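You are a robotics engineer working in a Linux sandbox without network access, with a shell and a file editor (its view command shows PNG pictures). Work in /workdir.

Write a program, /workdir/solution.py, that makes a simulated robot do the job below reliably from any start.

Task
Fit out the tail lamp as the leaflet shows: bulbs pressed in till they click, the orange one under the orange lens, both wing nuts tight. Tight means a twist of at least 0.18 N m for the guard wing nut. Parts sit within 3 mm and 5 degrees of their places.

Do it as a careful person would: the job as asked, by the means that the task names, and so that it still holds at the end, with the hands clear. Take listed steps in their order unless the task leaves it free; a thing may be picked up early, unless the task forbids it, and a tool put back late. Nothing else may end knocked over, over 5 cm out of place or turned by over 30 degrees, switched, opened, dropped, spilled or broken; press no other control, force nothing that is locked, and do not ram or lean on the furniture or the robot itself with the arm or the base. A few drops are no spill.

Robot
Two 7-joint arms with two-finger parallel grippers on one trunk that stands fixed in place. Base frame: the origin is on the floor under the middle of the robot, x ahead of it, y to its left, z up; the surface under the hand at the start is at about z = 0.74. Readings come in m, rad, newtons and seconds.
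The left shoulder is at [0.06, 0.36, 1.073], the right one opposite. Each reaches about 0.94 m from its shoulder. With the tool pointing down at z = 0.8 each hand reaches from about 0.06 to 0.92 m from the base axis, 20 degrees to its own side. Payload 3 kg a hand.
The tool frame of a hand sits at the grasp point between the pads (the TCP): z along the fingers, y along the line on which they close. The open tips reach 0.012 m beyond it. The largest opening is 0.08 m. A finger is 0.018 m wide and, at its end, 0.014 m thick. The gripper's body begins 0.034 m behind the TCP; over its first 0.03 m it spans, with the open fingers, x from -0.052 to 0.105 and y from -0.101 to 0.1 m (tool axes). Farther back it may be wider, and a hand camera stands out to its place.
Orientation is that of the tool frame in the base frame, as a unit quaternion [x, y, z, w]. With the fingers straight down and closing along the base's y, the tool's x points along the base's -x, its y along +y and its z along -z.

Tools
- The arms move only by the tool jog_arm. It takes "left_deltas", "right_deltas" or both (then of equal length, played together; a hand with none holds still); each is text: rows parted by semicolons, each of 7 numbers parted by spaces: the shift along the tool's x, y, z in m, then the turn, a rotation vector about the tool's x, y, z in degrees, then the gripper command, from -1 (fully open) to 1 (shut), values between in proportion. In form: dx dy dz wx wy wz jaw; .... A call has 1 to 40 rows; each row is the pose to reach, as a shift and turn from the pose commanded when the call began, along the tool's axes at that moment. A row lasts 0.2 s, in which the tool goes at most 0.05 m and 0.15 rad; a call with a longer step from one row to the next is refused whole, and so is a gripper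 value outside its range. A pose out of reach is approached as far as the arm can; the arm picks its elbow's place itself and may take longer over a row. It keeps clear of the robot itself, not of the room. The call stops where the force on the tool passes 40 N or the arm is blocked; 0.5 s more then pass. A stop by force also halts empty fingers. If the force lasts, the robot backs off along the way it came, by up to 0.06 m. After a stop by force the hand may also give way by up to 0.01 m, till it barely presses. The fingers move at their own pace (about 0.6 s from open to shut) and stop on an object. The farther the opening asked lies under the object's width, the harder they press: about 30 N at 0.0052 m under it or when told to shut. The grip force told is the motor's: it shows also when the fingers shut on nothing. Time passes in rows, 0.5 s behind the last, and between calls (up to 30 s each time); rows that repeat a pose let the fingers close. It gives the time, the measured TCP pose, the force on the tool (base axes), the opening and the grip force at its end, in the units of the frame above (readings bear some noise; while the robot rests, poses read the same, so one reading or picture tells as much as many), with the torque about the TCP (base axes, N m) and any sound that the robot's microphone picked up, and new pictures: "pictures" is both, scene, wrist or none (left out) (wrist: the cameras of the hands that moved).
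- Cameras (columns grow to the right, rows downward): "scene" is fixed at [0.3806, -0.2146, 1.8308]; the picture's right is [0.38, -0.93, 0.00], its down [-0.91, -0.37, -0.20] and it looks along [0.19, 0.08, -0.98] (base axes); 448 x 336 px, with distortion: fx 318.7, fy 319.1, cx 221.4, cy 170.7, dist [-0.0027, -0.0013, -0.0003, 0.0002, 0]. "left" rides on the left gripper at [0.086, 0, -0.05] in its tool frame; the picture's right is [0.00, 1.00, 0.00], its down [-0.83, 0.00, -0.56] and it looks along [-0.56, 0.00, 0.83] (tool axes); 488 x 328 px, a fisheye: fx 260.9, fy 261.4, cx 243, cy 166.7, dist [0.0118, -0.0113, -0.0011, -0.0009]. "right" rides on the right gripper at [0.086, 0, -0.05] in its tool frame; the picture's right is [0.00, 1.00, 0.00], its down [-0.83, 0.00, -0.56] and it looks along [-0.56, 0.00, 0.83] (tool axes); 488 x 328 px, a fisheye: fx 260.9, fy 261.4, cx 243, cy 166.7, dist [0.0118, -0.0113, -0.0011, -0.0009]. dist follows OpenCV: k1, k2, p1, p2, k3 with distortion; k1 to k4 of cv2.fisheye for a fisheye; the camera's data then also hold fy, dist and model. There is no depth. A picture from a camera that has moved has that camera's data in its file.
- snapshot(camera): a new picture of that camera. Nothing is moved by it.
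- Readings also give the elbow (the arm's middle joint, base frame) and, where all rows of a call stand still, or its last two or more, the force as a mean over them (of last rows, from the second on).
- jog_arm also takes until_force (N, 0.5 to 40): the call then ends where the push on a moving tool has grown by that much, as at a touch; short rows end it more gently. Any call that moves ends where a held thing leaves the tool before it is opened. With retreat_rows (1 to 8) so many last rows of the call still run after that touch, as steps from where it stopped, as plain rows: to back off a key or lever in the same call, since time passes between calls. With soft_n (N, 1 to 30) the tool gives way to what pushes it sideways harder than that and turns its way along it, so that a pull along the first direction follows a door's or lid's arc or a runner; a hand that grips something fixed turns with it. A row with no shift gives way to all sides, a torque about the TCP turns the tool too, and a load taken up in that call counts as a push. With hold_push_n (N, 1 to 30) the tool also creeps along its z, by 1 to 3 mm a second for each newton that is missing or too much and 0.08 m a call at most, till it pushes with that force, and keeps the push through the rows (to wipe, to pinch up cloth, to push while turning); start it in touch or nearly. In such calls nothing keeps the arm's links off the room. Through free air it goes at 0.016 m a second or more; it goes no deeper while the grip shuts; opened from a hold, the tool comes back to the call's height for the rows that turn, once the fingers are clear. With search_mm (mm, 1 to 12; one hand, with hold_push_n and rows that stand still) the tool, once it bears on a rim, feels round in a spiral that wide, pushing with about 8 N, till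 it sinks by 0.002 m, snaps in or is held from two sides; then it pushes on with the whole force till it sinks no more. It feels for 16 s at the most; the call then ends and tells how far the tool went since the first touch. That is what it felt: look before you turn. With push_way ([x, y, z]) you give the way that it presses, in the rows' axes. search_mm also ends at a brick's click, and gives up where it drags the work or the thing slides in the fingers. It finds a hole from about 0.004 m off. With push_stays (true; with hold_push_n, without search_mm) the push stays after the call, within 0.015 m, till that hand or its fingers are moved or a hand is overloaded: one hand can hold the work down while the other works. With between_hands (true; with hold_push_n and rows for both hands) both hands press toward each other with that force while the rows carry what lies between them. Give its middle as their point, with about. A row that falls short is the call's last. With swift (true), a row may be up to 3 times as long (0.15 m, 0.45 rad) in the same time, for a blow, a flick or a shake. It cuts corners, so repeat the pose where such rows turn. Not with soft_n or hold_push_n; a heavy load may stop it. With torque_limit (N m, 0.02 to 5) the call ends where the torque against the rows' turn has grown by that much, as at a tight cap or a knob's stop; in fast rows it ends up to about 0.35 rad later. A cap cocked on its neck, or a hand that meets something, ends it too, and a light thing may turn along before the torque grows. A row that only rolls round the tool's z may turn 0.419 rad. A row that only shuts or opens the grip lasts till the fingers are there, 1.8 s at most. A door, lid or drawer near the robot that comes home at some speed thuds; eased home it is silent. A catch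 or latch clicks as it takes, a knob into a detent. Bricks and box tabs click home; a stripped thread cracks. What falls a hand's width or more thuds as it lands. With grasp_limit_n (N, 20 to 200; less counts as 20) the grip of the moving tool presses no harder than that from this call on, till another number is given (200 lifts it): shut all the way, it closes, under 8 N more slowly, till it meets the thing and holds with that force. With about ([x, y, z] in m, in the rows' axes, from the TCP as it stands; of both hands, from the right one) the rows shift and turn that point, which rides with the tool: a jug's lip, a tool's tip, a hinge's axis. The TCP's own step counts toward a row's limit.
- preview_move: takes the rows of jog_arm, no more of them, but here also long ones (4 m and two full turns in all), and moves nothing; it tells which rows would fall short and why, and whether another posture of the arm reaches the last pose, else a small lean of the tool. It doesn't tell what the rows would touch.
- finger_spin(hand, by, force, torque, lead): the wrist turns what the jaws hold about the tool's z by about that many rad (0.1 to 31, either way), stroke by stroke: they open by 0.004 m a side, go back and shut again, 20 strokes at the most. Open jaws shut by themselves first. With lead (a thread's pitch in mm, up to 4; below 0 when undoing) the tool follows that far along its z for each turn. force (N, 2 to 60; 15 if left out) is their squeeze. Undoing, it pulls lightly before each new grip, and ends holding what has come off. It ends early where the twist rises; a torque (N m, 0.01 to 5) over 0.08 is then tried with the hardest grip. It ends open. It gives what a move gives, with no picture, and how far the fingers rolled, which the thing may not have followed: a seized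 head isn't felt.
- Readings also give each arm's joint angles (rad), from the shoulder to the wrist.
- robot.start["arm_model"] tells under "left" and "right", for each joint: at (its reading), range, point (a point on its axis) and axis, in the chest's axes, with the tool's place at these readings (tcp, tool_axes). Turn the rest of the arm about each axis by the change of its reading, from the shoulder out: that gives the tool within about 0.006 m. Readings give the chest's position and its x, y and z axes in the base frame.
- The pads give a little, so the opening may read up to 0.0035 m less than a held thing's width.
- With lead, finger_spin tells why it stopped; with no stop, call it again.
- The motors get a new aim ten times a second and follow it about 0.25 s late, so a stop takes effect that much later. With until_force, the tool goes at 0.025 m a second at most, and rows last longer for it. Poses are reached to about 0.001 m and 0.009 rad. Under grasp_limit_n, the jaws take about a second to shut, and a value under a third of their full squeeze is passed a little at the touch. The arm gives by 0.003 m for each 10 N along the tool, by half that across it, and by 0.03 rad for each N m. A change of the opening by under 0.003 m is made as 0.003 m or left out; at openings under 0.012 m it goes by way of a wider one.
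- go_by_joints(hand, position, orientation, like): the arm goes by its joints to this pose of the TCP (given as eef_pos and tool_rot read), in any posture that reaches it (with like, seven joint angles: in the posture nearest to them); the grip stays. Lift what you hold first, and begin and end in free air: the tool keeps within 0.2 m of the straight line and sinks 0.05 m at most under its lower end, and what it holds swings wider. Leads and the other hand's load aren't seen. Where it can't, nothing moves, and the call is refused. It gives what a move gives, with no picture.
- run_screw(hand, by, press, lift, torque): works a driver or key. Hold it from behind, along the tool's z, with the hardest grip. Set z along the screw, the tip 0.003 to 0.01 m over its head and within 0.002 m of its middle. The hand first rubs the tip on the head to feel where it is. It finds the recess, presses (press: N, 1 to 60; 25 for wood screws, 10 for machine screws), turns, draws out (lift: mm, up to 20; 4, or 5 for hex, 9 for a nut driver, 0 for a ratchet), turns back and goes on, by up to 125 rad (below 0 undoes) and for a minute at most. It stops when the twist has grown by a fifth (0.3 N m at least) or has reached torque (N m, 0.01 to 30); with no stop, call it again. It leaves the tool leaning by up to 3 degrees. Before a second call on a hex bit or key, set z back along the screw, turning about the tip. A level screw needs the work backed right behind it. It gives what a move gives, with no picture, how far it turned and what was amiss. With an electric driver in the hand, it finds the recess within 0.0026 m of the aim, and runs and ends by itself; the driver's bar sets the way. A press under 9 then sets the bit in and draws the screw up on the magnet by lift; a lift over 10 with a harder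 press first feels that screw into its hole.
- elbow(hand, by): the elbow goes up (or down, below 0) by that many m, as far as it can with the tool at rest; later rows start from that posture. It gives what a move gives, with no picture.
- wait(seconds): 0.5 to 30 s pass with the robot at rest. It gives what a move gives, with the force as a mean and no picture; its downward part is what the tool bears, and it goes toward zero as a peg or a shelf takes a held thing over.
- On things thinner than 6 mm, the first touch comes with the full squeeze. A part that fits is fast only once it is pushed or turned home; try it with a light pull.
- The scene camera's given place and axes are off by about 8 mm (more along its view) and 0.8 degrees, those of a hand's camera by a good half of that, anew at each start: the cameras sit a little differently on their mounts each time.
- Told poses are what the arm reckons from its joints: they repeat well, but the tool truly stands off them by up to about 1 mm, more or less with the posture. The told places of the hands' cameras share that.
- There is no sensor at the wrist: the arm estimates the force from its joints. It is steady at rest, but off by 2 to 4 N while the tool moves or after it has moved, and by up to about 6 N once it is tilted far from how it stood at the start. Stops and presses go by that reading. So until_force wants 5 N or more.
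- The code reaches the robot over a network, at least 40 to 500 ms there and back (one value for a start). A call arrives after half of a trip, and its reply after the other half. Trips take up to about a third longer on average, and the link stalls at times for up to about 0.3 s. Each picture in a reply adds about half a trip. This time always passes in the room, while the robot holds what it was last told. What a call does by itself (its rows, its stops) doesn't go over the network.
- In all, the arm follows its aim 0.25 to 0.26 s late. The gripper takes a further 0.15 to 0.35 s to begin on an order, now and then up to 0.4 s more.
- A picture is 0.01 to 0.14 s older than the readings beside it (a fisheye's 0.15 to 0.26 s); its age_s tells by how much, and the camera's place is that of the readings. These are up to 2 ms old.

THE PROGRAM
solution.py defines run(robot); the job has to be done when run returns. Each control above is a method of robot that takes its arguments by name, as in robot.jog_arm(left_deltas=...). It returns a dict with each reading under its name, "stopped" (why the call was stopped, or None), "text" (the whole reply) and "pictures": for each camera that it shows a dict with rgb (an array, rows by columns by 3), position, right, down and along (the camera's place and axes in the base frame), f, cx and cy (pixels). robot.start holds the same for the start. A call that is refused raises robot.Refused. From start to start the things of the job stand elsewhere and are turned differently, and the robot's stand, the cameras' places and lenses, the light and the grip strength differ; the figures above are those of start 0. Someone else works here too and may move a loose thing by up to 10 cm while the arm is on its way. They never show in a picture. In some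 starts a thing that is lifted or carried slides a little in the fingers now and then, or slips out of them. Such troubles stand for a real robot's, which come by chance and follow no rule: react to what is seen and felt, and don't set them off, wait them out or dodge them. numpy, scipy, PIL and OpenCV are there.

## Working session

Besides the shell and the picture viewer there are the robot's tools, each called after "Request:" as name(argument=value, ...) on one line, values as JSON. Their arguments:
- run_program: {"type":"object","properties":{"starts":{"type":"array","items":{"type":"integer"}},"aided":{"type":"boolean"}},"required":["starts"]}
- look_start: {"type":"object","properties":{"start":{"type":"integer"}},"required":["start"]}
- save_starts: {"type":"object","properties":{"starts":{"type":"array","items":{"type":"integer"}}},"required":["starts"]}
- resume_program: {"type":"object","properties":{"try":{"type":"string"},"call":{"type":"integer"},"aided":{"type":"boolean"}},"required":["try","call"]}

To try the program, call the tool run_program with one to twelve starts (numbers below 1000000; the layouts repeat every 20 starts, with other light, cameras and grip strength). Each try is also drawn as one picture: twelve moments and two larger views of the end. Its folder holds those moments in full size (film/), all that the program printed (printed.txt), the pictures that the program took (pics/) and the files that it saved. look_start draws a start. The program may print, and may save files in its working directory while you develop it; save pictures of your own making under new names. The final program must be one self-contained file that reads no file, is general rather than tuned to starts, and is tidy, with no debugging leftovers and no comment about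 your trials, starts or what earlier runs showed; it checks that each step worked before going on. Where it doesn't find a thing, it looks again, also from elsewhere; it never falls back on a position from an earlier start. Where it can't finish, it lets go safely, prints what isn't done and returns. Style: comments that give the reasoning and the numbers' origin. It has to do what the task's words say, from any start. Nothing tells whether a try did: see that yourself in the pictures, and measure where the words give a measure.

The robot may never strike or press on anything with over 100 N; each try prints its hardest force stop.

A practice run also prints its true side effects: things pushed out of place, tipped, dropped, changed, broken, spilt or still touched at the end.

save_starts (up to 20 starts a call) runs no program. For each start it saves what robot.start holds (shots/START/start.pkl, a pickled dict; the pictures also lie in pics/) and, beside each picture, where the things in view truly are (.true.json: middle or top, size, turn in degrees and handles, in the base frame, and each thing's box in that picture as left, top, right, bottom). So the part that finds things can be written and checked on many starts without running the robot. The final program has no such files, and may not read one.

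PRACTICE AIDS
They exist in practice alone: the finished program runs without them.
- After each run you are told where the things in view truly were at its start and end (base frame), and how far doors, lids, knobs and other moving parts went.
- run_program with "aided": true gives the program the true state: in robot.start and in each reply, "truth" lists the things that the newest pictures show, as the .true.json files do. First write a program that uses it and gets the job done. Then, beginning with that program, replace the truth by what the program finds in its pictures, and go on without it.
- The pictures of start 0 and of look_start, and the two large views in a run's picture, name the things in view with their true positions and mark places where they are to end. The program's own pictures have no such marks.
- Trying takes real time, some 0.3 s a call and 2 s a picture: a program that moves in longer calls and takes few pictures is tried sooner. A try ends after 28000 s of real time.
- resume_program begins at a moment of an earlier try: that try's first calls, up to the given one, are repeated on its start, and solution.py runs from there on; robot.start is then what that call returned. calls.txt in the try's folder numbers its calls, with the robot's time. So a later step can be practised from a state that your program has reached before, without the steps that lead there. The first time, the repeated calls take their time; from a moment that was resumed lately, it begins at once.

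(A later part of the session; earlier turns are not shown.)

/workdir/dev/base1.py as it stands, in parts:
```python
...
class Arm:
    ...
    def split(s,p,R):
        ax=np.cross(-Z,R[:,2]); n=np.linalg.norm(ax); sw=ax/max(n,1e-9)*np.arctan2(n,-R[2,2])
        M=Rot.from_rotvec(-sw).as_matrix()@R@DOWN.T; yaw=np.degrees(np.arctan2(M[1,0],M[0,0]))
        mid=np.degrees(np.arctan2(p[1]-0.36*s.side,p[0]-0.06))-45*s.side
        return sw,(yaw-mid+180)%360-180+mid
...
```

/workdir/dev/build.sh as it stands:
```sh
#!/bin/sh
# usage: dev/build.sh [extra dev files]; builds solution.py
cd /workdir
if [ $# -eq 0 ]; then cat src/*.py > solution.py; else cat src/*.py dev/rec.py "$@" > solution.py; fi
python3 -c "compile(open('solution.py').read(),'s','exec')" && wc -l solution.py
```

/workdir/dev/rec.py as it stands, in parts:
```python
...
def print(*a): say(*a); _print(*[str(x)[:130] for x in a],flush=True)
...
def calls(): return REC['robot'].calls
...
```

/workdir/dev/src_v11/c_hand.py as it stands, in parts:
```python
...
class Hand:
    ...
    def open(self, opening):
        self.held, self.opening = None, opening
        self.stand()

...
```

```bash
cd /workdir && cat dev/full.py; cat runs/049_start60/log.txt | tail -20; tail -5 runs/049_start60/joints.txt; tail -12 runs/049_start60/solution.py | cut -c1-300; ls runs/048_start60/pics | grep png | sort -n | tr '\n' ' '; nproc; uptime
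```

```text
run=guarded(run)
[  947    0] None [0.725, 0.1329, 0.767] [-2.0, 3.7, 2.9] 0.0156 [-0.1072 -0.2927 -0.9502] [ 0.9361 -0.3518  0.0028]
[  947    2] [([0.686, 0.269, 0.759], 90, 113.0), ([0.723, 0.132, 0.759], 91, -106.0)]
[  947    2] END 558

MOST_TROUBLES=3
@guarded
def run(robot):
    robot.start.setdefault('arm_model',_pk.loads(b'\x80\x04\x95\xad\x06\x00\x00\x00\x00\x00\x00}\x94(\x8c\x04left\x94}\x94(\x8c\x02at\x94]\x94(G?\xcdw\x85r\x9b(\x0fG?\x9f\xfd`\xe9N\xe3\x93G?\xbf\xdbL\xc2Pr\x08G@\x00\xdb\r\xd8/\xd7^G\xbfr\x98\x88\xf8a\xa6\rG?\xf0\r0j+\x17\x05G?\xd6\xd7\xc6\xfb\xd2s\x
    f=Fitter(robot); restore(f,_pk.loads(b'\x80\x04\x955\x0b\x00\x00\x00\x00\x00\x00}\x94(\x8c\x05hands\x94}\x94(\x8c\x04left\x94}\x94(\x8c\x07opening\x94G?\xb4z\xe1G\xae\x14{\x8c\x05mount\x94\x8c\x16numpy._core.multiarray\x94\x8c\x0c_reconstruct\x94\x93\x94\x8c\x05numpy\x94\x8c\x07ndarray\x94\x93\x
    stage=lambda step,*kinds: f.persist(step,lambda: not any(map(f.unfitted,kinds)))
    def truth(word,cam='scene'):
        o=robot.snapshot(camera=cam); REC['robot'].calls+=1
        return [(t['centre'],t['tilt'],t['yaw']) for t in o['truth'] if word in t['name']]
    s=robot.start; say(s.get('stopped'),s['left_eef_pos'],s['left_contact_force'],s['left_gripper_width'],f.left.axes[:,2],f.left.axes[:,1]); say(truth('wing nut','left'))
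    print('END',calls())
000_left.png 000_right.png 000_scene.png 003_right.png 007_right.png 010_right.png 012_right.png 015_right.png 019_left.png 021_left.png 024_left.png 026_left.png 029_left.png 031_left.png 033_left.png 036_left.png 038_left.png 042_right.png 044_right.png 047_right.png 051_left.png 054_left.png 058_left.png 081_left.png 085_left.png 108_left.png 110_left.png 115_left.png 135_left.png 138_left.png 163_left.png 165_left.png 168_left.png 183_left.png 185_left.png 188_left.png 208_left.png 212_left.png 234_left.png 236_left.png 239_left.png 254_left.png 256_left.png 264_left.png 281_left.png 284_left.png 306_right.png 308_right.png 311_right.png 319_right.png 326_right.png 329_right.png 331_right.png 334_right.png 342_right.png 350_right.png 353_right.png 355_right.png 361_right.png 368_right.png 378_right.png 381_right.png 383_right.png 386_right.png 397_right.png 399_right.png 402_right.png 409_right.png 421_right.png 424_left.png 426_left.png 429_left.png 437_left.png 448_left.png 453_right.png 455_right.png 463_right.png 470_right.png 480_right.png 484_left.png 486_left.png 490_left.png 497_left.png 506_left.png 511_right.png 513_right.png 517_right.png 524_right.png 535_right.png 539_right.png 541_right.png 544_right.png 555_right.png 557_right.png 560_right.png 568_right.png 576_right.png 580_left.png 582_left.png 586_left.png 602_left.png 604_left.png 610_left.png 618_left.png 620_left.png 622_left.png 624_left.png 628_right.png 630_right.png 632_right.png 635_left.png 637_left.png 639_left.png 641_left.png 647_left.png 660_left.png 662_left.png 665_left.png 696_left.png 698_left.png 701_left.png 714_left.png 716_left.png 824_left.png 826_left.png 828_left.png 830_left.png 833_left.png 843_left.png 845_left.png 851_left.png 877_right.png 879_right.png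 882_right.png 895_right.png 897_right.png 991_right.png 993_right.png 2
 02:12:52 up 1 day,  2:29,  0 users,  load average: 0.02, 0.03, 0.00
```

```bash
cd /workdir && grep -H "stopped:" runs/0[2-4]*_start*/log.txt | grep -v "twist\|torque" | cut -c1-260 | tail -50
```

```text
runs/024_start1/log.txt:[ 1459 1979]    stopped: stopped in row 11 (right hand): the force on the tool passed its limit at 40 N (the readings are from after the stop); the commanded pose is now the m call 918
runs/024_start1/log.txt:[ 1500 2025]    stopped: stopped in row 11 (right hand): the force on the tool passed its limit at 40 N (the readings are from after the stop); the commanded pose is now the m call 943
runs/024_start17/log.txt:[  812 1243]    stopped: stopped in row 11 (left hand): the force on the tool passed its limit at 40 N (the readings are from after the stop); the commanded pose is now the me call 521
runs/024_start17/log.txt:[  981 1431]    stopped: stopped in row 11 (left hand): the force on the tool passed its limit at 40 N (the readings are from after the stop); the commanded pose is now the me call 610
runs/024_start17/log.txt:[ 1178 1642]    stopped: stopped in row 11 (left hand): the force on the tool passed its limit at 40 N (the readings are from after the stop); the commanded pose is now the me call 714
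runs/024_start17/log.txt:[ 1274 1758]    stopped: stopped in row 11 (left hand): the force on the tool passed its limit at 40 N (the readings are from after the stop); the commanded pose is now the me call 762
runs/024_start17/log.txt:[ 1366 1855]    stopped: stopped in row 11 (left hand): the force on the tool passed its limit at 40 N (the readings are from after the stop); the commanded pose is now the me call 818
runs/024_start17/log.txt:[ 1539 2048]    stopped: stopped in row 11 (left hand): the force on the tool passed its limit at 40 N (the readings are from after the stop); the commanded pose is now the me call 909
runs/024_start5/log.txt:[ 1032 1491]    stopped: stopped in row 11 (left hand): the force on the tool passed its limit at 40 N (the readings are from after the stop); the commanded pose is now the me call 620
runs/024_start9/log.txt:[  826 1425]    stopped: stopped in row 11 (left hand): the force on the tool passed its limit at 40 N (the readings are from after the stop); the commanded pose is now the me call 566
runs/024_start9/log.txt:[  992 1603]    stopped: stopped in row 1 (left hand): the force on the tool passed its limit at 40 N (the readings are from after the stop); the commanded pose is now the mea call 662
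runs/025_start0/log.txt:[ 1158 1085]    stopped: stopped in row 2 (left hand): the held thing left the tool; the commanded pose is now the measured one call 705
runs/025_start0/log.txt:[ 1160 1086]    stopped: stopped in row 1 (left hand): the held thing left the tool; the commanded pose is now the measured one call 706
runs/025_start0/log.txt:[ 1370 1602]    stopped: stopped in row 1 (right hand): the held thing left the tool; the commanded pose is now the measured one call 824
runs/025_start0/log.txt:[ 1375 1644]    stopped: stopped in row 2 (right hand): the held thing left the tool; the commanded pose is now the measured one call 829
runs/025_start0/log.txt:[ 1378 1658]    stopped: stopped in row 1 (right hand): the held thing left the tool; the commanded pose is now the measured one call 831
runs/028_start29/log.txt:[  974 1304]    stopped: stopped in row 3 (left hand): the held thing left the tool; the commanded pose is now the measured one call 566
runs/028_start36/log.txt:[  614 1121]    stopped: stopped in row 1 (right hand): the force on the tool passed its limit at 40 N (the readings are from after the stop); the commanded pose is now the me call 381
runs/028_start36/log.txt:[  953 1778]    stopped: stopped in row 2 (right hand): the force on the tool passed its limit at 42 N (the readings are from after the stop); the commanded pose is now the me call 586
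runs/028_start36/log.txt:[ 1067 2100]    stopped: stopped in row 2 (right hand): the held thing left the tool; the commanded pose is now the measured one call 636
runs/030_start15/log.txt:[  315  275]    stopped: stopped (left hand): the held thing left the tool; the commanded pose is now the measured one call 180
runs/031_start34/log.txt:[ 1050 1598]    stopped: stopped in row 1 (left hand): the force on the tool passed its limit at 55 N (the readings are from after the stop); the commanded pose is now the mea call 648
runs/031_start34/log.txt:[ 1376 3202]    stopped: stopped in row 1 (right hand): the force on the tool passed its limit at 54 N (the readings are from after the stop); the commanded pose is now the me call 833
runs/032_start30/log.txt:[  584  778]    stopped: stopped in row 6 (right hand): the force on the tool passed its limit at 40 N (the readings are from after the stop); the commanded pose is now the me call 374
runs/033_start21/log.txt:[  529  678]    stopped: stopped in row 3 (left hand): the held thing left the tool; the commanded pose is now the measured one call 341
runs/033_start21/log.txt:[ 1048 1405]    stopped: stopped in row 3 (left hand): the held thing left the tool; the commanded pose is now the measured one call 689
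runs/033_start21/log.txt:[ 1172 1588]    stopped: stopped in row 2 (right hand): the force on the tool passed its limit at 47 N (the readings are from after the stop); the commanded pose is now the me call 777
runs/033_start21/log.txt:[ 1269 1999]    stopped: stopped in row 2 (left hand): the force on the tool passed its limit at 42 N (the readings are from after the stop); the commanded pose is now the mea call 822
runs/033_start22/log.txt:[  275  330]    stopped: stopped in row 2 (right hand): the force on the tool passed its limit at 49 N (the readings are from after the stop); the commanded pose is now the me call 152
runs/033_start22/log.txt:[  279  348]    stopped: stopped in row 2 (right hand): the force on the tool passed its limit at 47 N (the readings are from after the stop); the commanded pose is now the me call 155
runs/033_start22/log.txt:[  762  890]    stopped: stopped in row 1 (right hand): the held thing left the tool; the commanded pose is now the measured one call 441
runs/033_start22/log.txt:[ 1516 2023]    stopped: stopped in row 3 (left hand): the held thing left the tool; the commanded pose is now the measured one call 867
runs/033_start22/log.txt:[ 1572 2083]    stopped: stopped in row 3 (left hand): the held thing left the tool; the commanded pose is now the measured one call 896
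runs/033_start22/log.txt:[ 1627 2144]    stopped: stopped in row 3 (left hand): the held thing left the tool; the commanded pose is now the measured one call 927
runs/033_start23/log.txt:[ 1879 2967]    stopped: stopped in row 5 (left hand): the held thing left the tool; the commanded pose is now the measured one call 968
runs/033_start26/log.txt:[  234  328]    stopped: stopped in row 1 (right hand): the held thing left the tool; the commanded pose is now the measured one call 150
runs/033_start26/log.txt:[  450  620]    stopped: stopped in row 2 (right hand): the force on the tool passed its limit at 72 N (the readings are from after the stop); the commanded pose is now the me call 281
runs/033_start26/log.txt:[  874 1034]    stopped: stopped in row 2 (right hand): the force on the tool passed its limit at 45 N (the readings are from after the stop); the commanded pose is now the me call 529
runs/033_start26/log.txt:[  876 1051]    stopped: stopped in row 2 (right hand): the force on the tool passed its limit at 43 N (the readings are from after the stop); the commanded pose is now the me call 532
runs/033_start26/log.txt:[ 1097 1340]    stopped: stopped in row 3 (right hand): the held thing left the tool; the commanded pose is now the measured one call 686
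runs/033_start26/log.txt:[ 1829 2771]    stopped: stopped in row 1 (right hand): the force on the tool passed its limit at 40 N (the readings are from after the stop); the commanded pose is now the me call 1156
runs/033_start38/log.txt:[ 1073 1729]    stopped: stopped in row 2 (right hand): the force on the tool passed its limit at 45 N (the readings are from after the stop); the commanded pose is now the me call 586
runs/033_start38/log.txt:[ 1207 2189]    stopped: stopped in row 2 (right hand): the force on the tool passed its limit at 45 N (the readings are from after the stop); the commanded pose is now the me call 638
runs/033_start38/log.txt:[ 1342 2612]    stopped: stopped in row 2 (right hand): the force on the tool passed its limit at 41 N (the readings are from after the stop); the commanded pose is now the me call 688
runs/033_start38/log.txt:[ 1478 3018]    stopped: stopped in row 2 (right hand): the force on the tool passed its limit at 44 N (the readings are from after the stop); the commanded pose is now the me call 741
runs/033_start38/log.txt:[ 2185 4166]    stopped: stopped in row 5 (left hand): the force on the tool passed its limit at 134 N (the readings are from after the stop); the commanded pose is now the me call 1105
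runs/033_start38/log.txt:[ 2456 4598]    stopped: stopped in row 5 (left hand): the force on the tool passed its limit at 68 N (the readings are from after the stop); the commanded pose is now the mea call 1235
runs/033_start40/log.txt:[  230  288]    stopped: stopped in row 1 (right hand): the held thing left the tool; the commanded pose is now the measured one call 125
runs/033_start40/log.txt:[ 2155 3819]    stopped: stopped in row 1 (right hand): the held thing left the tool; the commanded pose is now the measured one call 1191
runs/040_start52/log.txt:[  484  599]    stopped: stopped in row 1 (right hand): the force on the tool passed its limit at 40 N (the readings are from after the stop); the commanded pose is now the me call 289
```

```bash
cd /workdir && dev/build.sh dev/full.py && head -1820 solution.py | cmp - dev/solution_048.py && echo "same core"
```

```text
1917 solution.py
same core
```

Request:
run_program(starts=[60])

```text
start 60: the program ran to its end; ended at 1526 s after 884 calls; force stops 0; side effects: none; picture: runs/051_start60/film.png
truly, at the start (base frame, m): lamp guard middle [0.82, -0.03, 0.771], turned -90.0 degrees; reflector bowl middle [0.64, -0.378, 0.763], turned 157.0 degrees; orange lens middle [0.703, -0.076, 0.767], turned -7.0 degrees; reflector bowl middle [0.543, -0.421, 0.761], turned -39.0 degrees; red lens middle [0.703, 0.155, 0.767], turned 168.0 degrees; reflector bowl middle [0.759, -0.262, 0.763], turned 90.0 degrees; red lens middle [0.715, -0.18, 0.767], turned -90.0 degrees; reflector bowl middle [0.764, -0.407, 0.763], turned 115.0 degrees; white lens middle [0.715, 0.02, 0.767], turned -90.0 degrees; orange bulb middle [0.624, 0.402, 0.75], turned 88.0 degrees; clear bulb middle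 [0.496, 0.086, 0.75], turned -85.0 degrees; clear bulb middle [0.557, 0.239, 0.762], turned -154.0 degrees; clear bulb middle [0.519, 0.232, 0.75], turned 114.0 degrees; guard wing nut middle [0.686, 0.269, 0.759], turned 113.0 degrees; guard wing nut middle [0.732, 0.249, 0.759], turned 8.0 degrees; tail lamp housing middle [0.599, -0.024, 0.782], turned -90.0 degrees
truly, at the end (base frame, m): lamp guard middle [0.602, -0.03, 0.814], turned -90.0 degrees; orange lens middle [0.603, 0.096, 0.801], turned -46.0 degrees; red lens middle [0.602, -0.072, 0.801], turned 155.0 degrees; red lens middle [0.602, 0.012, 0.801], turned -87.0 degrees; white lens middle [0.602, -0.156, 0.801], turned -98.0 degrees; guard wing nut middle [0.602, -0.206, 0.807], turned 89.0 degrees; guard wing nut middle [0.602, 0.146, 0.807], turned -119.0 degrees
The lamp is fitted out.
```

```bash
cd /workdir && cp dev/solution_048.py solution.py && grep -nE "stopped|Trouble|REFUSED|heard" runs/051_start60/log.txt | cut -c1-200; diff <(awk '{print $1,$4}' runs/051_start60/calls.txt) <(awk '{print $1,$4}' runs/048_start60/calls.txt) | head -8; paste <(awk '{print $1,$2,$4}' runs/051_start60/calls.txt) <(awk '{print $2,$4}' runs/048_start60/calls.txt) | awk 'NR%40==0'
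```

```text
13:[  145  160]    heard snap call 83
25:[  230  281]    heard snap call 132
42:[  339  432]    heard snap call 196
59:[  447  574]    heard snap call 257
64,65c64,65
< 64 jog_arm
< 65 snapshot
---
> 64 snapshot
> 65 jog_arm
67,69c67,69
< 67 jog_arm
40 67.7 go_by_joints	66.0 go_by_joints
80 143.0 jog_arm	140.4 jog_arm
120 214.2 go_by_joints	215.6 jog_arm
160 275.1 snapshot	280.0 go_by_joints
200 347.0 go_by_joints	346.3 jog_arm
240 420.4 jog_arm	417.6 jog_arm
280 485.4 jog_arm	484.9 jog_arm
320 546.8 jog_arm	546.3 jog_arm
360 612.9 snapshot	614.4 go_by_joints
400 673.4 jog_arm	672.2 jog_arm
440 735.4 jog_arm	733.3 jog_arm
480 799.7 go_by_joints	800.1 jog_arm
520 865.0 jog_arm	877.5 jog_arm
560 946.1 go_by_joints	952.0 jog_arm
600 1020.1 jog_arm	1022.6 jog_arm
640 1100.0 jog_arm	1094.0 snapshot
680 1172.0 jog_arm	1170.4 jog_arm
720 1231.6 snapshot	1245.6 jog_arm
760 1297.7 jog_arm	1307.6 jog_arm
800 1371.9 jog_arm	1380.4 jog_arm
840 1459.3 jog_arm	1456.5 jog_arm
880 1520.0 go_by_joints	1541.3 jog_arm
	1605.0 jog_arm
```

View /workdir/runs/051_start60/film.png

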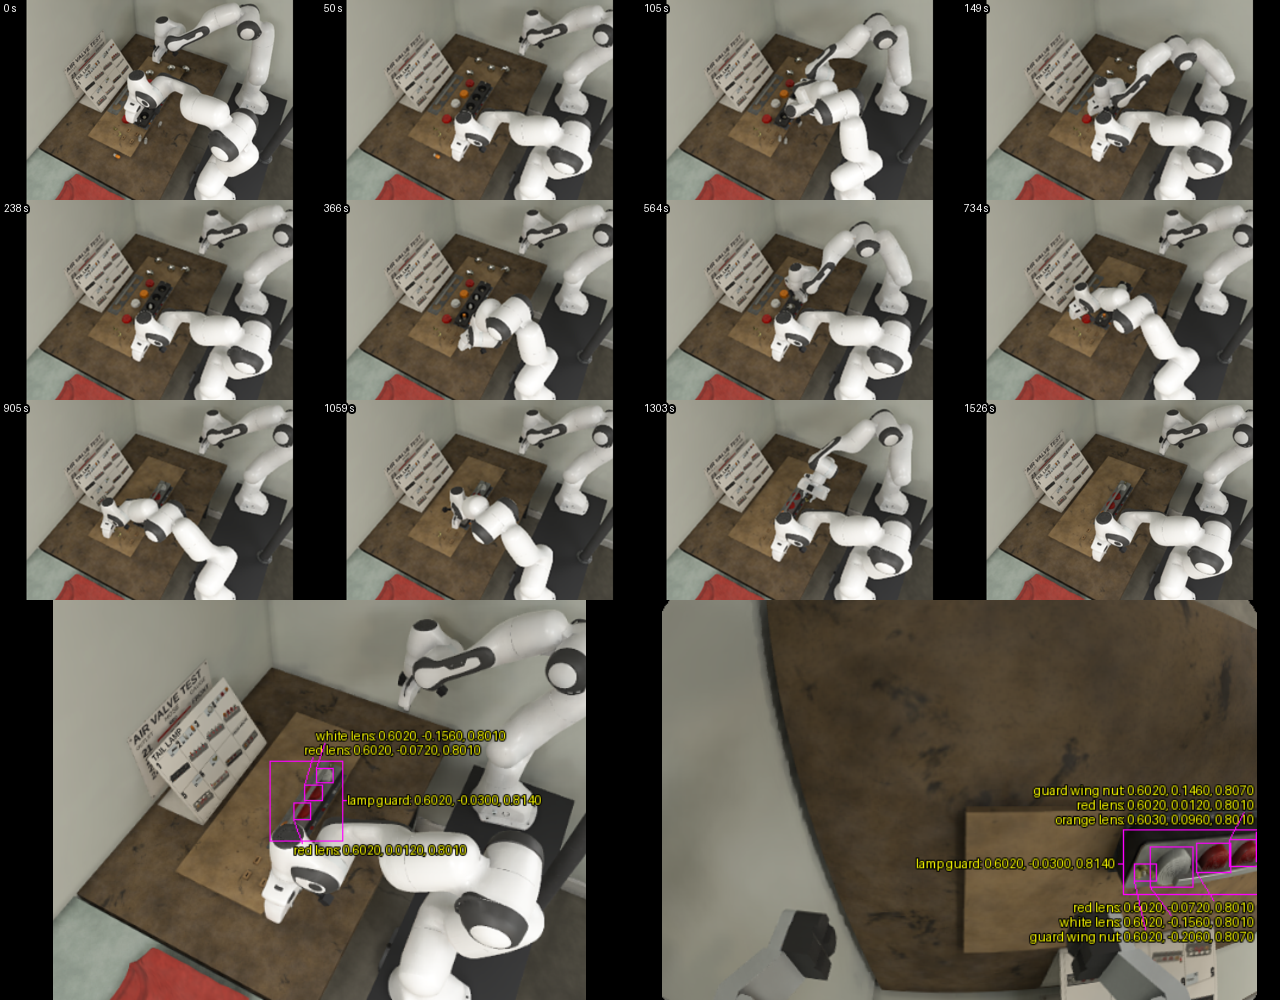

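```bash
cd /workdir && python3 - <<'E'
for run in ('048_start60','051_start60'):
    L=[l.split() for l in open(f'runs/{run}/calls.txt')]
    t=0; line=''; print('=====',run)
    out=[]
    for n,tt,_,k in L:
        d=float(tt)-t; t=float(tt)
        if k=='snapshot':
            out.append(line+' S'); line=''
        else:
            if not line: line=f'{n}:'
            line+=(' g' if k=='go_by_joints' else ' ')+f'{d:.1f}'
    for o in out:
        if len(o)>45: print(o)
E
```

```text
===== 048_start60
47: 3.4 1.4 1.4 1.4 g3.5 1.5 g3.5 1.5 1.0 1.1 1.1 3.1 1.3 1.3 1.9 1.2 2.5 S
68: 1.5 g4.8 g5.6 3.8 1.4 2.3 0.9 0.9 0.8 0.9 0.9 0.9 0.9 0.9 1.3 1.5 g4.0 g2.5 S
93: 3.5 1.3 1.3 1.2 g4.0 1.3 g3.5 1.5 1.1 1.1 3.1 1.4 1.3 1.9 1.3 2.5 S
113: 1.6 g4.7 g4.8 1.1 1.0 4.0 1.5 1.1 2.3 0.9 0.9 0.9 0.9 0.9 0.9 0.9 1.6 1.5 g3.0 g2.2 S
139: 3.4 1.1 1.2 g3.2 1.5 1.1 1.1 2.2 1.3 1.6 1.9 g2.1 S
157: 3.4 1.3 1.3 g3.2 1.1 1.5 g3.5 1.5 1.1 1.1 1.1 3.1 1.3 1.4 1.9 1.3 2.4 S
178: 1.4 g4.7 g4.4 4.0 1.5 1.1 2.3 0.9 0.9 0.8 0.9 0.9 0.9 0.8 0.9 1.3 1.5 g2.7 g2.1 S
203: 3.4 1.2 1.3 g2.6 1.1 1.2 1.1 1.1 3.0 1.2 1.3 2.0 g2.6 S
226: 3.4 1.3 1.3 g3.2 1.2 1.1 1.4 g3.5 1.5 3.1 1.2 1.3 1.9 1.3 2.5 S
245: 1.5 g4.6 g4.5 4.1 1.4 1.1 2.3 0.9 0.9 0.8 1.0 0.9 0.9 0.9 1.6 1.5 2.4 g1.7 1.4 S
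363: 1.4 g0.9 1.5 1.1 1.1 1.1 1.1 1.8 1.7 1.5 S
389: 1.3 g0.9 1.5 1.1 1.1 1.1 1.0 2.1 1.7 1.3 S
473: 1.3 g0.9 1.5 1.1 1.1 1.1 1.1 2.1 1.7 1.5 S
492: 3.5 1.2 1.4 g2.7 1.1 1.9 1.3 1.3 2.1 g2.3 S
532: 3.6 1.3 1.3 2.0 g3.9 1.5 1.1 1.1 1.1 1.1 2.5 1.7 1.3 1.9 g2.4 S
591: 4.2 1.3 1.3 g5.3 1.0 1.1 1.1 2.3 1.3 1.7 1.7 g2.7 S
609: 3.7 1.3 1.3 1.7 g3.5 1.7 1.1 1.1 1.5 g3.9 1.5 1.1 3.1 1.8 1.3 2.2 g4.2 1.2 g2.3 1.7 1.1 1.1 1.1 2.3 1.1 1.3 g3.3 1.7 g2.3 S
644: 3.4 1.3 1.3 1.5 g2.1 1.5 3.1 1.6 1.5 2.3 g0.9 S
658: 2.2 g2.6 1.3 2.0 1.4 2.1 1.7 2.9 1.7 1.3 3.5 1.7 3.0 1.6 1.4 2.7 1.3 2.8 1.9 1.5 2.7 1.7 2.9 1.9 1.7 2.7 1.5 2.9 1.9 1.2 2.8 1.2 2.9 1.9 1.5 2.6 1.3 2.9 1.9 1.5 2.7 1.3 2.9 1.8 1.6 2.9 1.8 2.8 1.9 1.5 1.3 1.5 1.3 1.3 1.3 1.3 1.3 1.6 3.0 1.9 1.3 1.3 1.3 1.2 1.5 1.3 1.3 1.3 2.0 2.9 1.9 1.5 1.3 1.2 1.3 1.4 1.2 1.3 1.3 1.3 2.8 2.2 1.4 1.3 1.3 1.3 1.4 1.3 1.3 1.3 1.6 2.9 1.9 1.4 1.3 1.3 1.5 1.3 1.3 1.8 1.8 1.5 1.6 g1.9 S
790: 3.7 1.2 1.4 1.6 g4.2 1.7 1.1 g4.1 1.5 1.1 1.1 3.1 1.3 1.2 2.3 g4.1 1.6 g2.7 2.1 2.4 1.3 1.5 1.5 g2.7 S
820: 3.5 1.3 1.3 1.4 g3.1 1.5 3.0 1.7 1.3 2.1 g2.1 S
834: 2.2 g3.4 1.5 1.4 2.0 1.3 2.7 1.7 3.0 1.9 1.3 3.4 1.5 2.9 1.9 1.5 2.7 1.5 3.1 1.9 1.2 3.5 2.0 2.9 1.9 1.3 2.6 1.6 2.9 1.9 1.4 2.8 1.0 2.9 1.9 1.4 2.7 1.7 2.9 1.9 1.3 2.6 1.3 2.9 1.9 1.5 2.6 1.3 3.1 1.8 1.5 1.3 1.4 1.3 1.4 1.3 1.2 1.3 2.1 2.8 2.0 1.7 1.3 1.3 1.3 1.2 1.3 1.3 1.3 1.6 2.9 1.9 1.5 1.3 1.3 1.3 1.3 1.3 1.3 1.3 1.7 2.8 2.0 1.4 1.3 1.2 1.8 1.6 1.3 1.6 g1.7 S
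===== 051_start60
47: 3.4 1.3 1.3 1.3 g3.5 1.5 g3.7 1.5 1.1 1.1 1.1 1.1 3.1 1.3 1.2 2.0 1.3 2.5 S
69: 1.5 g4.8 g5.6 3.9 1.5 1.1 1.2 2.3 0.8 0.9 0.9 0.9 0.9 0.9 0.9 0.9 1.3 1.3 g4.1 g2.3 S
98: 3.5 1.2 1.3 1.2 g4.2 1.0 1.1 1.4 g3.5 1.5 3.1 1.3 1.3 1.8 1.4 2.5 S
118: 1.6 g4.6 g4.8 4.0 1.5 1.1 1.2 1.0 2.4 0.9 0.9 0.9 0.9 0.9 0.9 0.9 1.3 1.5 g3.1 g2.2 S
144: 3.5 1.1 1.3 g3.2 1.6 1.0 1.1 1.1 1.1 2.5 1.3 1.5 1.8 g2.1 S
165: 3.4 1.2 1.3 g3.1 1.5 g3.6 1.5 3.1 1.3 1.3 2.1 1.2 2.4 S
182: 1.7 g4.6 g4.9 3.7 1.5 1.1 1.1 2.2 0.9 0.9 1.0 0.9 0.9 0.8 0.9 0.9 1.8 1.3 g2.7 g2.2 S
223: 3.4 1.3 1.3 g3.3 1.1 1.1 1.3 g3.5 1.4 1.1 3.2 1.2 1.1 1.9 1.3 2.5 S
243: 1.4 g4.7 g4.2 4.1 1.4 1.1 1.1 1.1 2.2 1.0 0.9 0.9 0.9 0.9 0.8 1.0 1.8 1.5 2.5 g1.6 1.5 S
301: 1.5 g0.9 1.5 1.1 1.1 1.0 1.1 1.9 1.6 1.5 S
391: 1.4 g0.9 1.5 1.1 1.1 1.1 1.1 2.4 1.1 1.5 S
449: 1.3 g0.9 1.5 1.2 1.0 1.1 1.1 2.1 5.9 1.3 1.5 S
479: 1.6 g0.9 1.5 1.1 1.1 1.1 1.1 2.1 1.3 1.2 S
498: 3.5 1.3 1.3 g3.4 1.9 1.1 1.8 1.3 1.5 2.1 g2.4 S
539: 3.6 1.3 1.3 2.1 g3.9 1.4 2.3 1.1 1.5 1.7 g2.6 S
556: 3.6 1.3 1.3 1.9 g3.7 1.7 1.1 1.5 g4.1 1.5 1.1 1.1 1.1 3.1 1.8 1.3 2.1 g4.2 1.2 g2.3 1.7 1.1 1.1 2.5 1.3 1.5 g3.3 1.9 g2.3 S
591: 3.4 1.3 1.4 1.4 g2.3 1.5 3.1 1.6 1.5 1.7 g1.4 S
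605: 2.2 g3.2 1.4 1.9 1.3 2.1 1.5 2.9 1.7 1.5 3.3 1.5 2.9 1.8 1.4 2.8 1.3 2.9 1.9 1.3 2.7 1.7 3.0 1.9 1.9 2.7 1.3 2.9 1.9 1.3 2.7 1.3 2.9 1.9 1.3 2.7 1.2 3.1 1.9 2.1 2.7 1.1 2.9 1.9 1.4 3.5 2.1 2.9 1.9 1.5 2.1 1.3 1.3 1.3 1.2 2.1 1.3 1.6 3.0 1.9 1.8 1.3 1.3 1.3 1.2 1.4 1.3 1.3 2.0 2.9 1.9 1.9 1.3 1.3 1.2 1.3 1.3 1.3 1.2 1.3 3.0 1.9 1.3 1.3 1.3 1.3 1.3 1.2 1.3 1.3 1.7 2.9 1.9 1.5 1.3 1.3 1.4 1.3 1.3 1.6 1.7 1.5 1.7 g2.3 S
721: 3.7 1.3 1.3 2.0 g2.1 1.5 1.1 1.1 2.3 1.3 1.2 2.0 g2.0 S
744: 3.6 1.3 1.3 1.7 g3.4 1.7 1.1 g3.8 1.5 1.1 1.1 1.2 1.0 3.1 1.3 1.3 2.3 g4.0 1.5 g2.6 2.0 2.3 1.3 1.5 1.5 g2.1 S
776: 3.4 1.3 1.3 1.4 g3.0 1.5 3.1 1.3 1.3 2.3 g1.5 S
790: 2.7 g2.7 1.5 1.5 1.9 1.3 2.8 1.7 2.9 1.9 1.7 3.3 1.6 2.9 1.9 1.5 2.7 1.3 2.9 1.9 2.1 3.6 2.0 3.0 1.9 2.0 3.4 2.0 2.9 2.0 1.2 2.8 1.2 3.0 1.8 1.5 2.8 1.2 2.9 1.8 1.6 2.7 1.3 3.1 1.9 1.5 2.7 1.3 2.9 1.9 1.4 1.3 1.4 1.2 1.3 1.3 1.3 1.3 1.3 2.9 1.9 1.3 1.3 1.3 1.3 1.3 1.3 1.4 1.3 1.2 2.9 1.9 1.7 1.3 1.3 1.2 1.4 1.3 1.2 1.3 1.6 2.9 1.9 1.5 1.3 1.3 1.9 1.2 1.3 2.0 g1.4 S
```

```bash
cd /workdir && tail -2 runs/051_start60/log.txt | cut -c1-150; cat > solution.py <<'E'
def run(robot):
    s = robot.start
    print(s.get("stopped"), s["time"])
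    for h in ("left", "right"):
        print(h, s[h + "_eef_pos"], s[h + "_contact_force"], s[h + "_gripper_width"])
E
```

```text
[ 1523 3635]     on seat ([-0.6, 1.5, -0.1], 'yaw', 88, 'wing nut at [ 0.6021 -0.2055  0.8069] tilt 1 m0.62 roll -1')
[ 1523 3635] The lamp is fitted out.
```

Request:
resume_program(try="048_start60", call=557)

```text
start 60: the program ran to its end; ended at 947 s after 0 calls; force stops 0; side effects: lamp nut1 is still touched; picture: runs/052_start60/film.png
truly, at the start (base frame, m): lamp guard middle [0.82, -0.03, 0.771], turned -90.0 degrees; reflector bowl middle [0.64, -0.378, 0.763], turned 157.0 degrees; orange lens middle [0.703, -0.076, 0.767], turned -7.0 degrees; reflector bowl middle [0.543, -0.421, 0.761], turned -39.0 degrees; red lens middle [0.703, 0.155, 0.767], turned 168.0 degrees; reflector bowl middle [0.759, -0.262, 0.763], turned 90.0 degrees; red lens middle [0.715, -0.18, 0.767], turned -90.0 degrees; reflector bowl middle [0.764, -0.407, 0.763], turned 115.0 degrees; white lens middle [0.715, 0.02, 0.767], turned -90.0 degrees; orange bulb middle [0.624, 0.402, 0.75], turned 88.0 degrees; clear bulb middle [0.496, 0.086, 0.75], turned -85.0 degrees; clear bulb middle [0.557, 0.239, 0.762], turned -154.0 degrees; clear bulb middle [0.519, 0.232, 0.75], turned 114.0 degrees; guard wing nut middle [0.686, 0.269, 0.759], turned 113.0 degrees; guard wing nut middle [0.732, 0.249, 0.759], turned 8.0 degrees; tail lamp housing middle [0.599, -0.024, 0.782], turned -90.0 degrees
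truly, at the end (base frame, m): lamp guard middle [0.603, -0.031, 0.814], turned -90.0 degrees; reflector bowl middle [0.603, 0.096, 0.773], turned 158.0 degrees; orange lens middle [0.603, 0.096, 0.801], turned -51.0 degrees; reflector bowl middle [0.603, -0.156, 0.773], turned 92.0 degrees; red lens middle [0.603, -0.073, 0.801], turned 158.0 degrees; reflector bowl middle [0.603, -0.072, 0.773], turned 101.0 degrees; red lens middle [0.603, 0.012, 0.801], turned -88.0 degrees; reflector bowl middle [0.603, 0.012, 0.773], turned 114.0 degrees; white lens middle [0.602, -0.156, 0.801], turned -89.0 degrees; orange bulb middle [0.603, 0.096, 0.787], turned -91.0 degrees; clear bulb middle [0.603, 0.012, 0.787], turned 90.0 degrees; clear bulb middle [0.603, -0.072, 0.787], turned 90.0 degrees; clear bulb middle [0.603, -0.156, 0.787], turned 90.0 degrees; guard wing nut middle [0.686, 0.269, 0.759], turned 113.0 degrees; guard wing nut middle [0.723, 0.132, 0.759], turned -106.0 degrees; tail lamp job board middle [0.705, -0.03, 0.751], turned -90.0 degrees
None 947.0
left [0.725, 0.1329, 0.767] [-2.0, 3.7, 2.9] 0.0156
right [0.4199, -0.444, 0.9999] [0.2, 1.1, 0.3] 0.023
```

```bash
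cd /workdir && cp solution.py dev/probe.py && cp dev/solution_048.py solution.py
```

```text
(no output)
```

```bash
cd /workdir && cp dev/probe.py solution.py
```

```text
(no output)
```

Request:
resume_program(try="048_start60", call=928)

```text
start 60: the program ran to its end; ended at 1618 s after 0 calls; force stops 1, the hardest at 58 N; side effects: none; picture: runs/053_start60/film.png
truly, at the start (base frame, m): lamp guard middle [0.82, -0.03, 0.771], turned -90.0 degrees; reflector bowl middle [0.64, -0.378, 0.763], turned 157.0 degrees; orange lens middle [0.703, -0.076, 0.767], turned -7.0 degrees; reflector bowl middle [0.543, -0.421, 0.761], turned -39.0 degrees; red lens middle [0.703, 0.155, 0.767], turned 168.0 degrees; reflector bowl middle [0.759, -0.262, 0.763], turned 90.0 degrees; red lens middle [0.715, -0.18, 0.767], turned -90.0 degrees; reflector bowl middle [0.764, -0.407, 0.763], turned 115.0 degrees; white lens middle [0.715, 0.02, 0.767], turned -90.0 degrees; orange bulb middle [0.624, 0.402, 0.75], turned 88.0 degrees; clear bulb middle [0.496, 0.086, 0.75], turned -85.0 degrees; clear bulb middle [0.557, 0.239, 0.762], turned -154.0 degrees; clear bulb middle [0.519, 0.232, 0.75], turned 114.0 degrees; guard wing nut middle [0.686, 0.269, 0.759], turned 113.0 degrees; guard wing nut middle [0.732, 0.249, 0.759], turned 8.0 degrees; tail lamp housing middle [0.599, -0.024, 0.782], turned -90.0 degrees
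truly, at the end (base frame, m): lamp guard middle [0.602, -0.03, 0.814], turned -90.0 degrees; orange lens middle [0.603, 0.095, 0.801], turned -50.0 degrees; red lens middle [0.602, -0.072, 0.801], turned 158.0 degrees; red lens middle [0.603, 0.011, 0.801], turned -88.0 degrees; white lens middle [0.602, -0.157, 0.801], turned -89.0 degrees; guard wing nut middle [0.602, 0.145, 0.807], turned -118.0 degrees; guard wing nut middle [0.602, -0.207, 0.807], turned 90.0 degrees
None 1618.1
left [0.4199, 0.3754, 0.9999] [-0.3, 3.0, -2.0] 0.0285
right [0.4197, -0.4439, 1.0001] [-0.3, 0.7, -1.2] 0.08
```

```bash
cd /workdir && cp dev/solution_048.py solution.py
```

```text
(no output)
```

```bash
cd /workdir && cmp solution.py dev/solution_048.py && echo "clean build in place" && awk '{d=$2-t; t=$2; if($1>=553 && $1<=662) printf "%s:%s%.1f ", $1, ($4=="snapshot"?"S":($4=="go_by_joints"?"g":"")), d}' runs/048_start60/calls.txt; echo; cp dev/probe.py solution.py
```

```text
clean build in place
553:1.1 554:1.1 555:S0.2 556:3.7 557:5.6 558:1.6 559:1.3 560:2.1 561:g3.7 562:S0.1 563:g1.4 564:S0.2 565:g2.6 566:S0.2 567:g2.3 568:S0.2 569:g3.2 570:1.9 571:g2.6 572:S0.2 573:g2.6 574:S0.2 575:g2.1 576:S0.1 577:g4.0 578:g3.0 579:S0.2 580:g3.2 581:S0.2 582:g3.5 583:S0.2 584:g3.9 585:S0.1 586:3.2 587:g2.4 588:1.1 589:1.2 590:S0.2 591:4.2 592:1.3 593:1.3 594:g5.3 595:1.0 596:1.1 597:1.1 598:2.3 599:1.3 600:1.7 601:1.7 602:g2.7 603:S0.2 604:g3.1 605:S0.2 606:2.1 607:g1.3 608:S0.1 609:3.7 610:1.3 611:1.3 612:1.7 613:g3.5 614:1.7 615:1.1 616:1.1 617:1.5 618:g3.9 619:1.5 620:1.1 621:3.1 622:1.8 623:1.3 624:2.2 625:g4.2 626:1.2 627:g2.3 628:1.7 629:1.1 630:1.1 631:1.1 632:2.3 633:1.1 634:1.3 635:g3.3 636:1.7 637:g2.3 638:S0.2 639:g3.1 640:S0.2 641:2.1 642:g2.1 643:S0.2 644:3.4 645:1.3 646:1.3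 647:1.5 648:g2.1 649:1.5 650:3.1 651:1.6 652:1.5 653:2.3 654:g0.9 655:S0.2 656:g3.1 657:S0.3 658:2.2 659:g2.6 660:1.3 661:2.0 662:1.4 
```

Request:
resume_program(try="048_start60", call=657)

```text
start 60: the program ran to its end; ended at 1123 s after 0 calls; force stops 0; side effects: none; picture: runs/054_start60/film.png
truly, at the start (base frame, m): lamp guard middle [0.82, -0.03, 0.771], turned -90.0 degrees; reflector bowl middle [0.64, -0.378, 0.763], turned 157.0 degrees; orange lens middle [0.703, -0.076, 0.767], turned -7.0 degrees; reflector bowl middle [0.543, -0.421, 0.761], turned -39.0 degrees; red lens middle [0.703, 0.155, 0.767], turned 168.0 degrees; reflector bowl middle [0.759, -0.262, 0.763], turned 90.0 degrees; red lens middle [0.715, -0.18, 0.767], turned -90.0 degrees; reflector bowl middle [0.764, -0.407, 0.763], turned 115.0 degrees; white lens middle [0.715, 0.02, 0.767], turned -90.0 degrees; orange bulb middle [0.624, 0.402, 0.75], turned 88.0 degrees; clear bulb middle [0.496, 0.086, 0.75], turned -85.0 degrees; clear bulb middle [0.557, 0.239, 0.762], turned -154.0 degrees; clear bulb middle [0.519, 0.232, 0.75], turned 114.0 degrees; guard wing nut middle [0.686, 0.269, 0.759], turned 113.0 degrees; guard wing nut middle [0.732, 0.249, 0.759], turned 8.0 degrees; tail lamp housing middle [0.599, -0.024, 0.782], turned -90.0 degrees
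truly, at the end (base frame, m): lamp guard middle [0.603, -0.031, 0.814], turned -90.0 degrees; orange lens middle [0.602, 0.096, 0.801], turned -51.0 degrees; red lens middle [0.603, -0.073, 0.801], turned 158.0 degrees; red lens middle [0.603, 0.012, 0.801], turned -88.0 degrees; white lens middle [0.602, -0.156, 0.801], turned -89.0 degrees; guard wing nut middle [0.602, 0.146, 0.813], turned 91.0 degrees; guard wing nut middle [0.723, 0.133, 0.759], turned -102.0 degrees; tail lamp housing middle [0.599, -0.025, 0.782], turned -90.0 degrees; tail lamp job board middle [0.705, -0.03, 0.751], turned -90.0 degrees; tail lamp leaflet middle [0.985, -0.03, 0.873], turned -90.0 degrees
None 1122.5
left [0.6043, 0.1463, 0.8811] [-2.3, 3.1, -2.1] 0.08
right [0.4203, -0.4439, 0.9997] [-1.1, 0.3, -0.4] 0.041
```

```bash
cd /workdir && cp dev/solution_048.py solution.py
```

```text
(no output)
```

```bash
cd /workdir && cmp solution.py dev/solution_048.py && echo "clean build in place" && awk '{d=$2-t; t=$2; if($1>=658) printf "%s:%s%.1f ", $1, ($4=="snapshot"?"S":($4=="go_by_joints"?"g":"")), d}' runs/048_start60/calls.txt; echo; cp dev/probe.py solution.py
```

```text
clean build in place
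658:2.2 659:g2.6 660:1.3 661:2.0 662:1.4 663:2.1 664:1.7 665:2.9 666:1.7 667:1.3 668:3.5 669:1.7 670:3.0 671:1.6 672:1.4 673:2.7 674:1.3 675:2.8 676:1.9 677:1.5 678:2.7 679:1.7 680:2.9 681:1.9 682:1.7 683:2.7 684:1.5 685:2.9 686:1.9 687:1.2 688:2.8 689:1.2 690:2.9 691:1.9 692:1.5 693:2.6 694:1.3 695:2.9 696:1.9 697:1.5 698:2.7 699:1.3 700:2.9 701:1.8 702:1.6 703:2.9 704:1.8 705:2.8 706:1.9 707:1.5 708:1.3 709:1.5 710:1.3 711:1.3 712:1.3 713:1.3 714:1.3 715:1.6 716:3.0 717:1.9 718:1.3 719:1.3 720:1.3 721:1.2 722:1.5 723:1.3 724:1.3 725:1.3 726:2.0 727:2.9 728:1.9 729:1.5 730:1.3 731:1.2 732:1.3 733:1.4 734:1.2 735:1.3 736:1.3 737:1.3 738:2.8 739:2.2 740:1.4 741:1.3 742:1.3 743:1.3 744:1.4 745:1.3 746:1.3 747:1.3 748:1.6 749:2.9 750:1.9 751:1.4 752:1.3 753:1.3 754:1.5 755:1.3 756:1.3 757:1.8 758:1.8 759:1.5 760:1.6 761:g1.9 762:S0.3 763:g3.1 764:S0.1 765:g2.9 766:S0.1 767:g3.3 768:S0.2 769:3.5 770:g1.9 771:S0.1 772:3.7 773:1.7 774:1.3 775:g2.9 776:2.3 777:1.3 778:1.4 779:2.0 780:g2.8 781:S0.2 782:g3.2 783:S0.1 784:2.0 785:g4.4 786:1.1 787:1.1 788:1.1 789:S0.1 790:3.7 791:1.2 792:1.4 793:1.6 794:g4.2 795:1.7 796:1.1 797:g4.1 798:1.5 799:1.1 800:1.1 801:3.1 802:1.3 803:1.2 804:2.3 805:g4.1 806:1.6 807:g2.7 808:2.1 809:2.4 810:1.3 811:1.5 812:1.5 813:g2.7 814:S0.2 815:g3.2 816:S0.2 817:2.1 818:g2.1 819:S0.1 820:3.5 821:1.3 822:1.3 823:1.4 824:g3.1 825:1.5 826:3.0 827:1.7 828:1.3 829:2.1 830:g2.1 831:S0.2 832:g3.2 833:S0.2 834:2.2 835:g3.4 836:1.5 837:1.4 838:2.0 839:1.3 840:2.7 841:1.7 842:3.0 843:1.9 844:1.3 845:3.4 846:1.5 847:2.9 848:1.9 849:1.5 850:2.7 851:1.5 852:3.1 853:1.9 854:1.2 855:3.5 856:2.0 857:2.9 858:1.9 859:1.3 860:2.6 861:1.6 862:2.9 863:1.9 864:1.4 865:2.8 866:1.0 867:2.9 868:1.9 869:1.4 870:2.7 871:1.7 872:2.9 873:1.9 874:1.3 875:2.6 876:1.3 877:2.9 878:1.9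 879:1.5 880:2.6 881:1.3 882:3.1 883:1.8 884:1.5 885:1.3 886:1.4 887:1.3 888:1.4 889:1.3 890:1.2 891:1.3 892:2.1 893:2.8 894:2.0 895:1.7 896:1.3 897:1.3 898:1.3 899:1.2 900:1.3 901:1.3 902:1.3 903:1.6 904:2.9 905:1.9 906:1.5 907:1.3 908:1.3 909:1.3 910:1.3 911:1.3 912:1.3 913:1.3 914:1.7 915:2.8 916:2.0 917:1.4 918:1.3 919:1.2 920:1.8 921:1.6 922:1.3 923:1.6 924:g1.7 925:S0.3 926:g3.1 927:S0.1 928:g3.4 
```

Request:
resume_program(try="048_start60", call=755)

```text
start 60: the program ran to its end; ended at 1300 s after 0 calls; force stops 1, the hardest at 58 N; side effects: lamp housing is still touched; lamp nut0 is still touched; picture: runs/055_start60/film.png
truly, at the start (base frame, m): lamp guard middle [0.82, -0.03, 0.771], turned -90.0 degrees; reflector bowl middle [0.64, -0.378, 0.763], turned 157.0 degrees; orange lens middle [0.703, -0.076, 0.767], turned -7.0 degrees; reflector bowl middle [0.543, -0.421, 0.761], turned -39.0 degrees; red lens middle [0.703, 0.155, 0.767], turned 168.0 degrees; reflector bowl middle [0.759, -0.262, 0.763], turned 90.0 degrees; red lens middle [0.715, -0.18, 0.767], turned -90.0 degrees; reflector bowl middle [0.764, -0.407, 0.763], turned 115.0 degrees; white lens middle [0.715, 0.02, 0.767], turned -90.0 degrees; orange bulb middle [0.624, 0.402, 0.75], turned 88.0 degrees; clear bulb middle [0.496, 0.086, 0.75], turned -85.0 degrees; clear bulb middle [0.557, 0.239, 0.762], turned -154.0 degrees; clear bulb middle [0.519, 0.232, 0.75], turned 114.0 degrees; guard wing nut middle [0.686, 0.269, 0.759], turned 113.0 degrees; guard wing nut middle [0.732, 0.249, 0.759], turned 8.0 degrees; tail lamp housing middle [0.599, -0.024, 0.782], turned -90.0 degrees
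truly, at the end (base frame, m): lamp guard middle [0.602, -0.029, 0.816], turned -90.0 degrees; orange lens middle [0.602, 0.096, 0.802], turned -50.0 degrees; red lens middle [0.603, -0.072, 0.801], turned 158.0 degrees; red lens middle [0.603, 0.012, 0.801], turned -88.0 degrees; white lens middle [0.603, -0.156, 0.801], turned -89.0 degrees; guard wing nut middle [0.602, 0.146, 0.807], turned -79.0 degrees; guard wing nut middle [0.723, 0.133, 0.759], turned -102.0 degrees; tail lamp housing middle [0.598, -0.025, 0.782], turned -90.0 degrees; tail lamp job board middle [0.705, -0.03, 0.751], turned -90.0 degrees; tail lamp leaflet middle [0.985, -0.03, 0.873], turned -90.0 degrees
None 1299.6
left [0.602, 0.1459, 0.8215] [-0.8, 6.7, -0.4] 0.0055
right [0.4203, -0.4437, 0.9998] [0.4, -0.4, -0.2] 0.041
```

```bash
cd /workdir && cp dev/solution_048.py solution.py
```

```text
(no output)
```

```bash
cd /workdir && cp dev/probe.py solution.py
```

```text
(no output)
```

Request:
resume_program(try="048_start60", call=701)

```text
start 60: the program ran to its end; ended at 1214 s after 0 calls; force stops 0; side effects: none; picture: runs/056_start60/film.png
truly, at the start (base frame, m): lamp guard middle [0.82, -0.03, 0.771], turned -90.0 degrees; reflector bowl middle [0.64, -0.378, 0.763], turned 157.0 degrees; orange lens middle [0.703, -0.076, 0.767], turned -7.0 degrees; reflector bowl middle [0.543, -0.421, 0.761], turned -39.0 degrees; red lens middle [0.703, 0.155, 0.767], turned 168.0 degrees; reflector bowl middle [0.759, -0.262, 0.763], turned 90.0 degrees; red lens middle [0.715, -0.18, 0.767], turned -90.0 degrees; reflector bowl middle [0.764, -0.407, 0.763], turned 115.0 degrees; white lens middle [0.715, 0.02, 0.767], turned -90.0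 degrees; orange bulb middle [0.624, 0.402, 0.75], turned 88.0 degrees; clear bulb middle [0.496, 0.086, 0.75], turned -85.0 degrees; clear bulb middle [0.557, 0.239, 0.762], turned -154.0 degrees; clear bulb middle [0.519, 0.232, 0.75], turned 114.0 degrees; guard wing nut middle [0.686, 0.269, 0.759], turned 113.0 degrees; guard wing nut middle [0.732, 0.249, 0.759], turned 8.0 degrees; tail lamp housing middle [0.599, -0.024, 0.782], turned -90.0 degrees
truly, at the end (base frame, m): lamp guard middle [0.602, -0.031, 0.814], turned -90.0 degrees; orange lens middle [0.602, 0.096, 0.801], turned -51.0 degrees; red lens middle [0.603, -0.073, 0.801], turned 158.0 degrees; red lens middle [0.603, 0.012, 0.801], turned -88.0 degrees; white lens middle [0.602, -0.156, 0.801], turned -89.0 degrees; guard wing nut middle [0.602, 0.146, 0.809], turned -167.0 degrees; guard wing nut middle [0.723, 0.133, 0.759], turned -102.0 degrees; tail lamp housing middle [0.598, -0.024, 0.782], turned -90.0 degrees; tail lamp job board middle [0.705, -0.03, 0.751], turned -90.0 degrees; tail lamp leaflet middle [0.985, -0.03, 0.873], turned -90.0 degrees
None 1213.4
left [0.6019, 0.1453, 0.8262] [-0.2, 2.1, 2.0] 0.0125
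right [0.4203, -0.4437, 0.9998] [-0.1, 1.4, 0.1] 0.041
```

```bash
cd /workdir && cp dev/solution_048.py solution.py
```

```text
(no output)
```

```bash
cd /workdir && cp dev/probe.py solution.py
```

```text
(no output)
```

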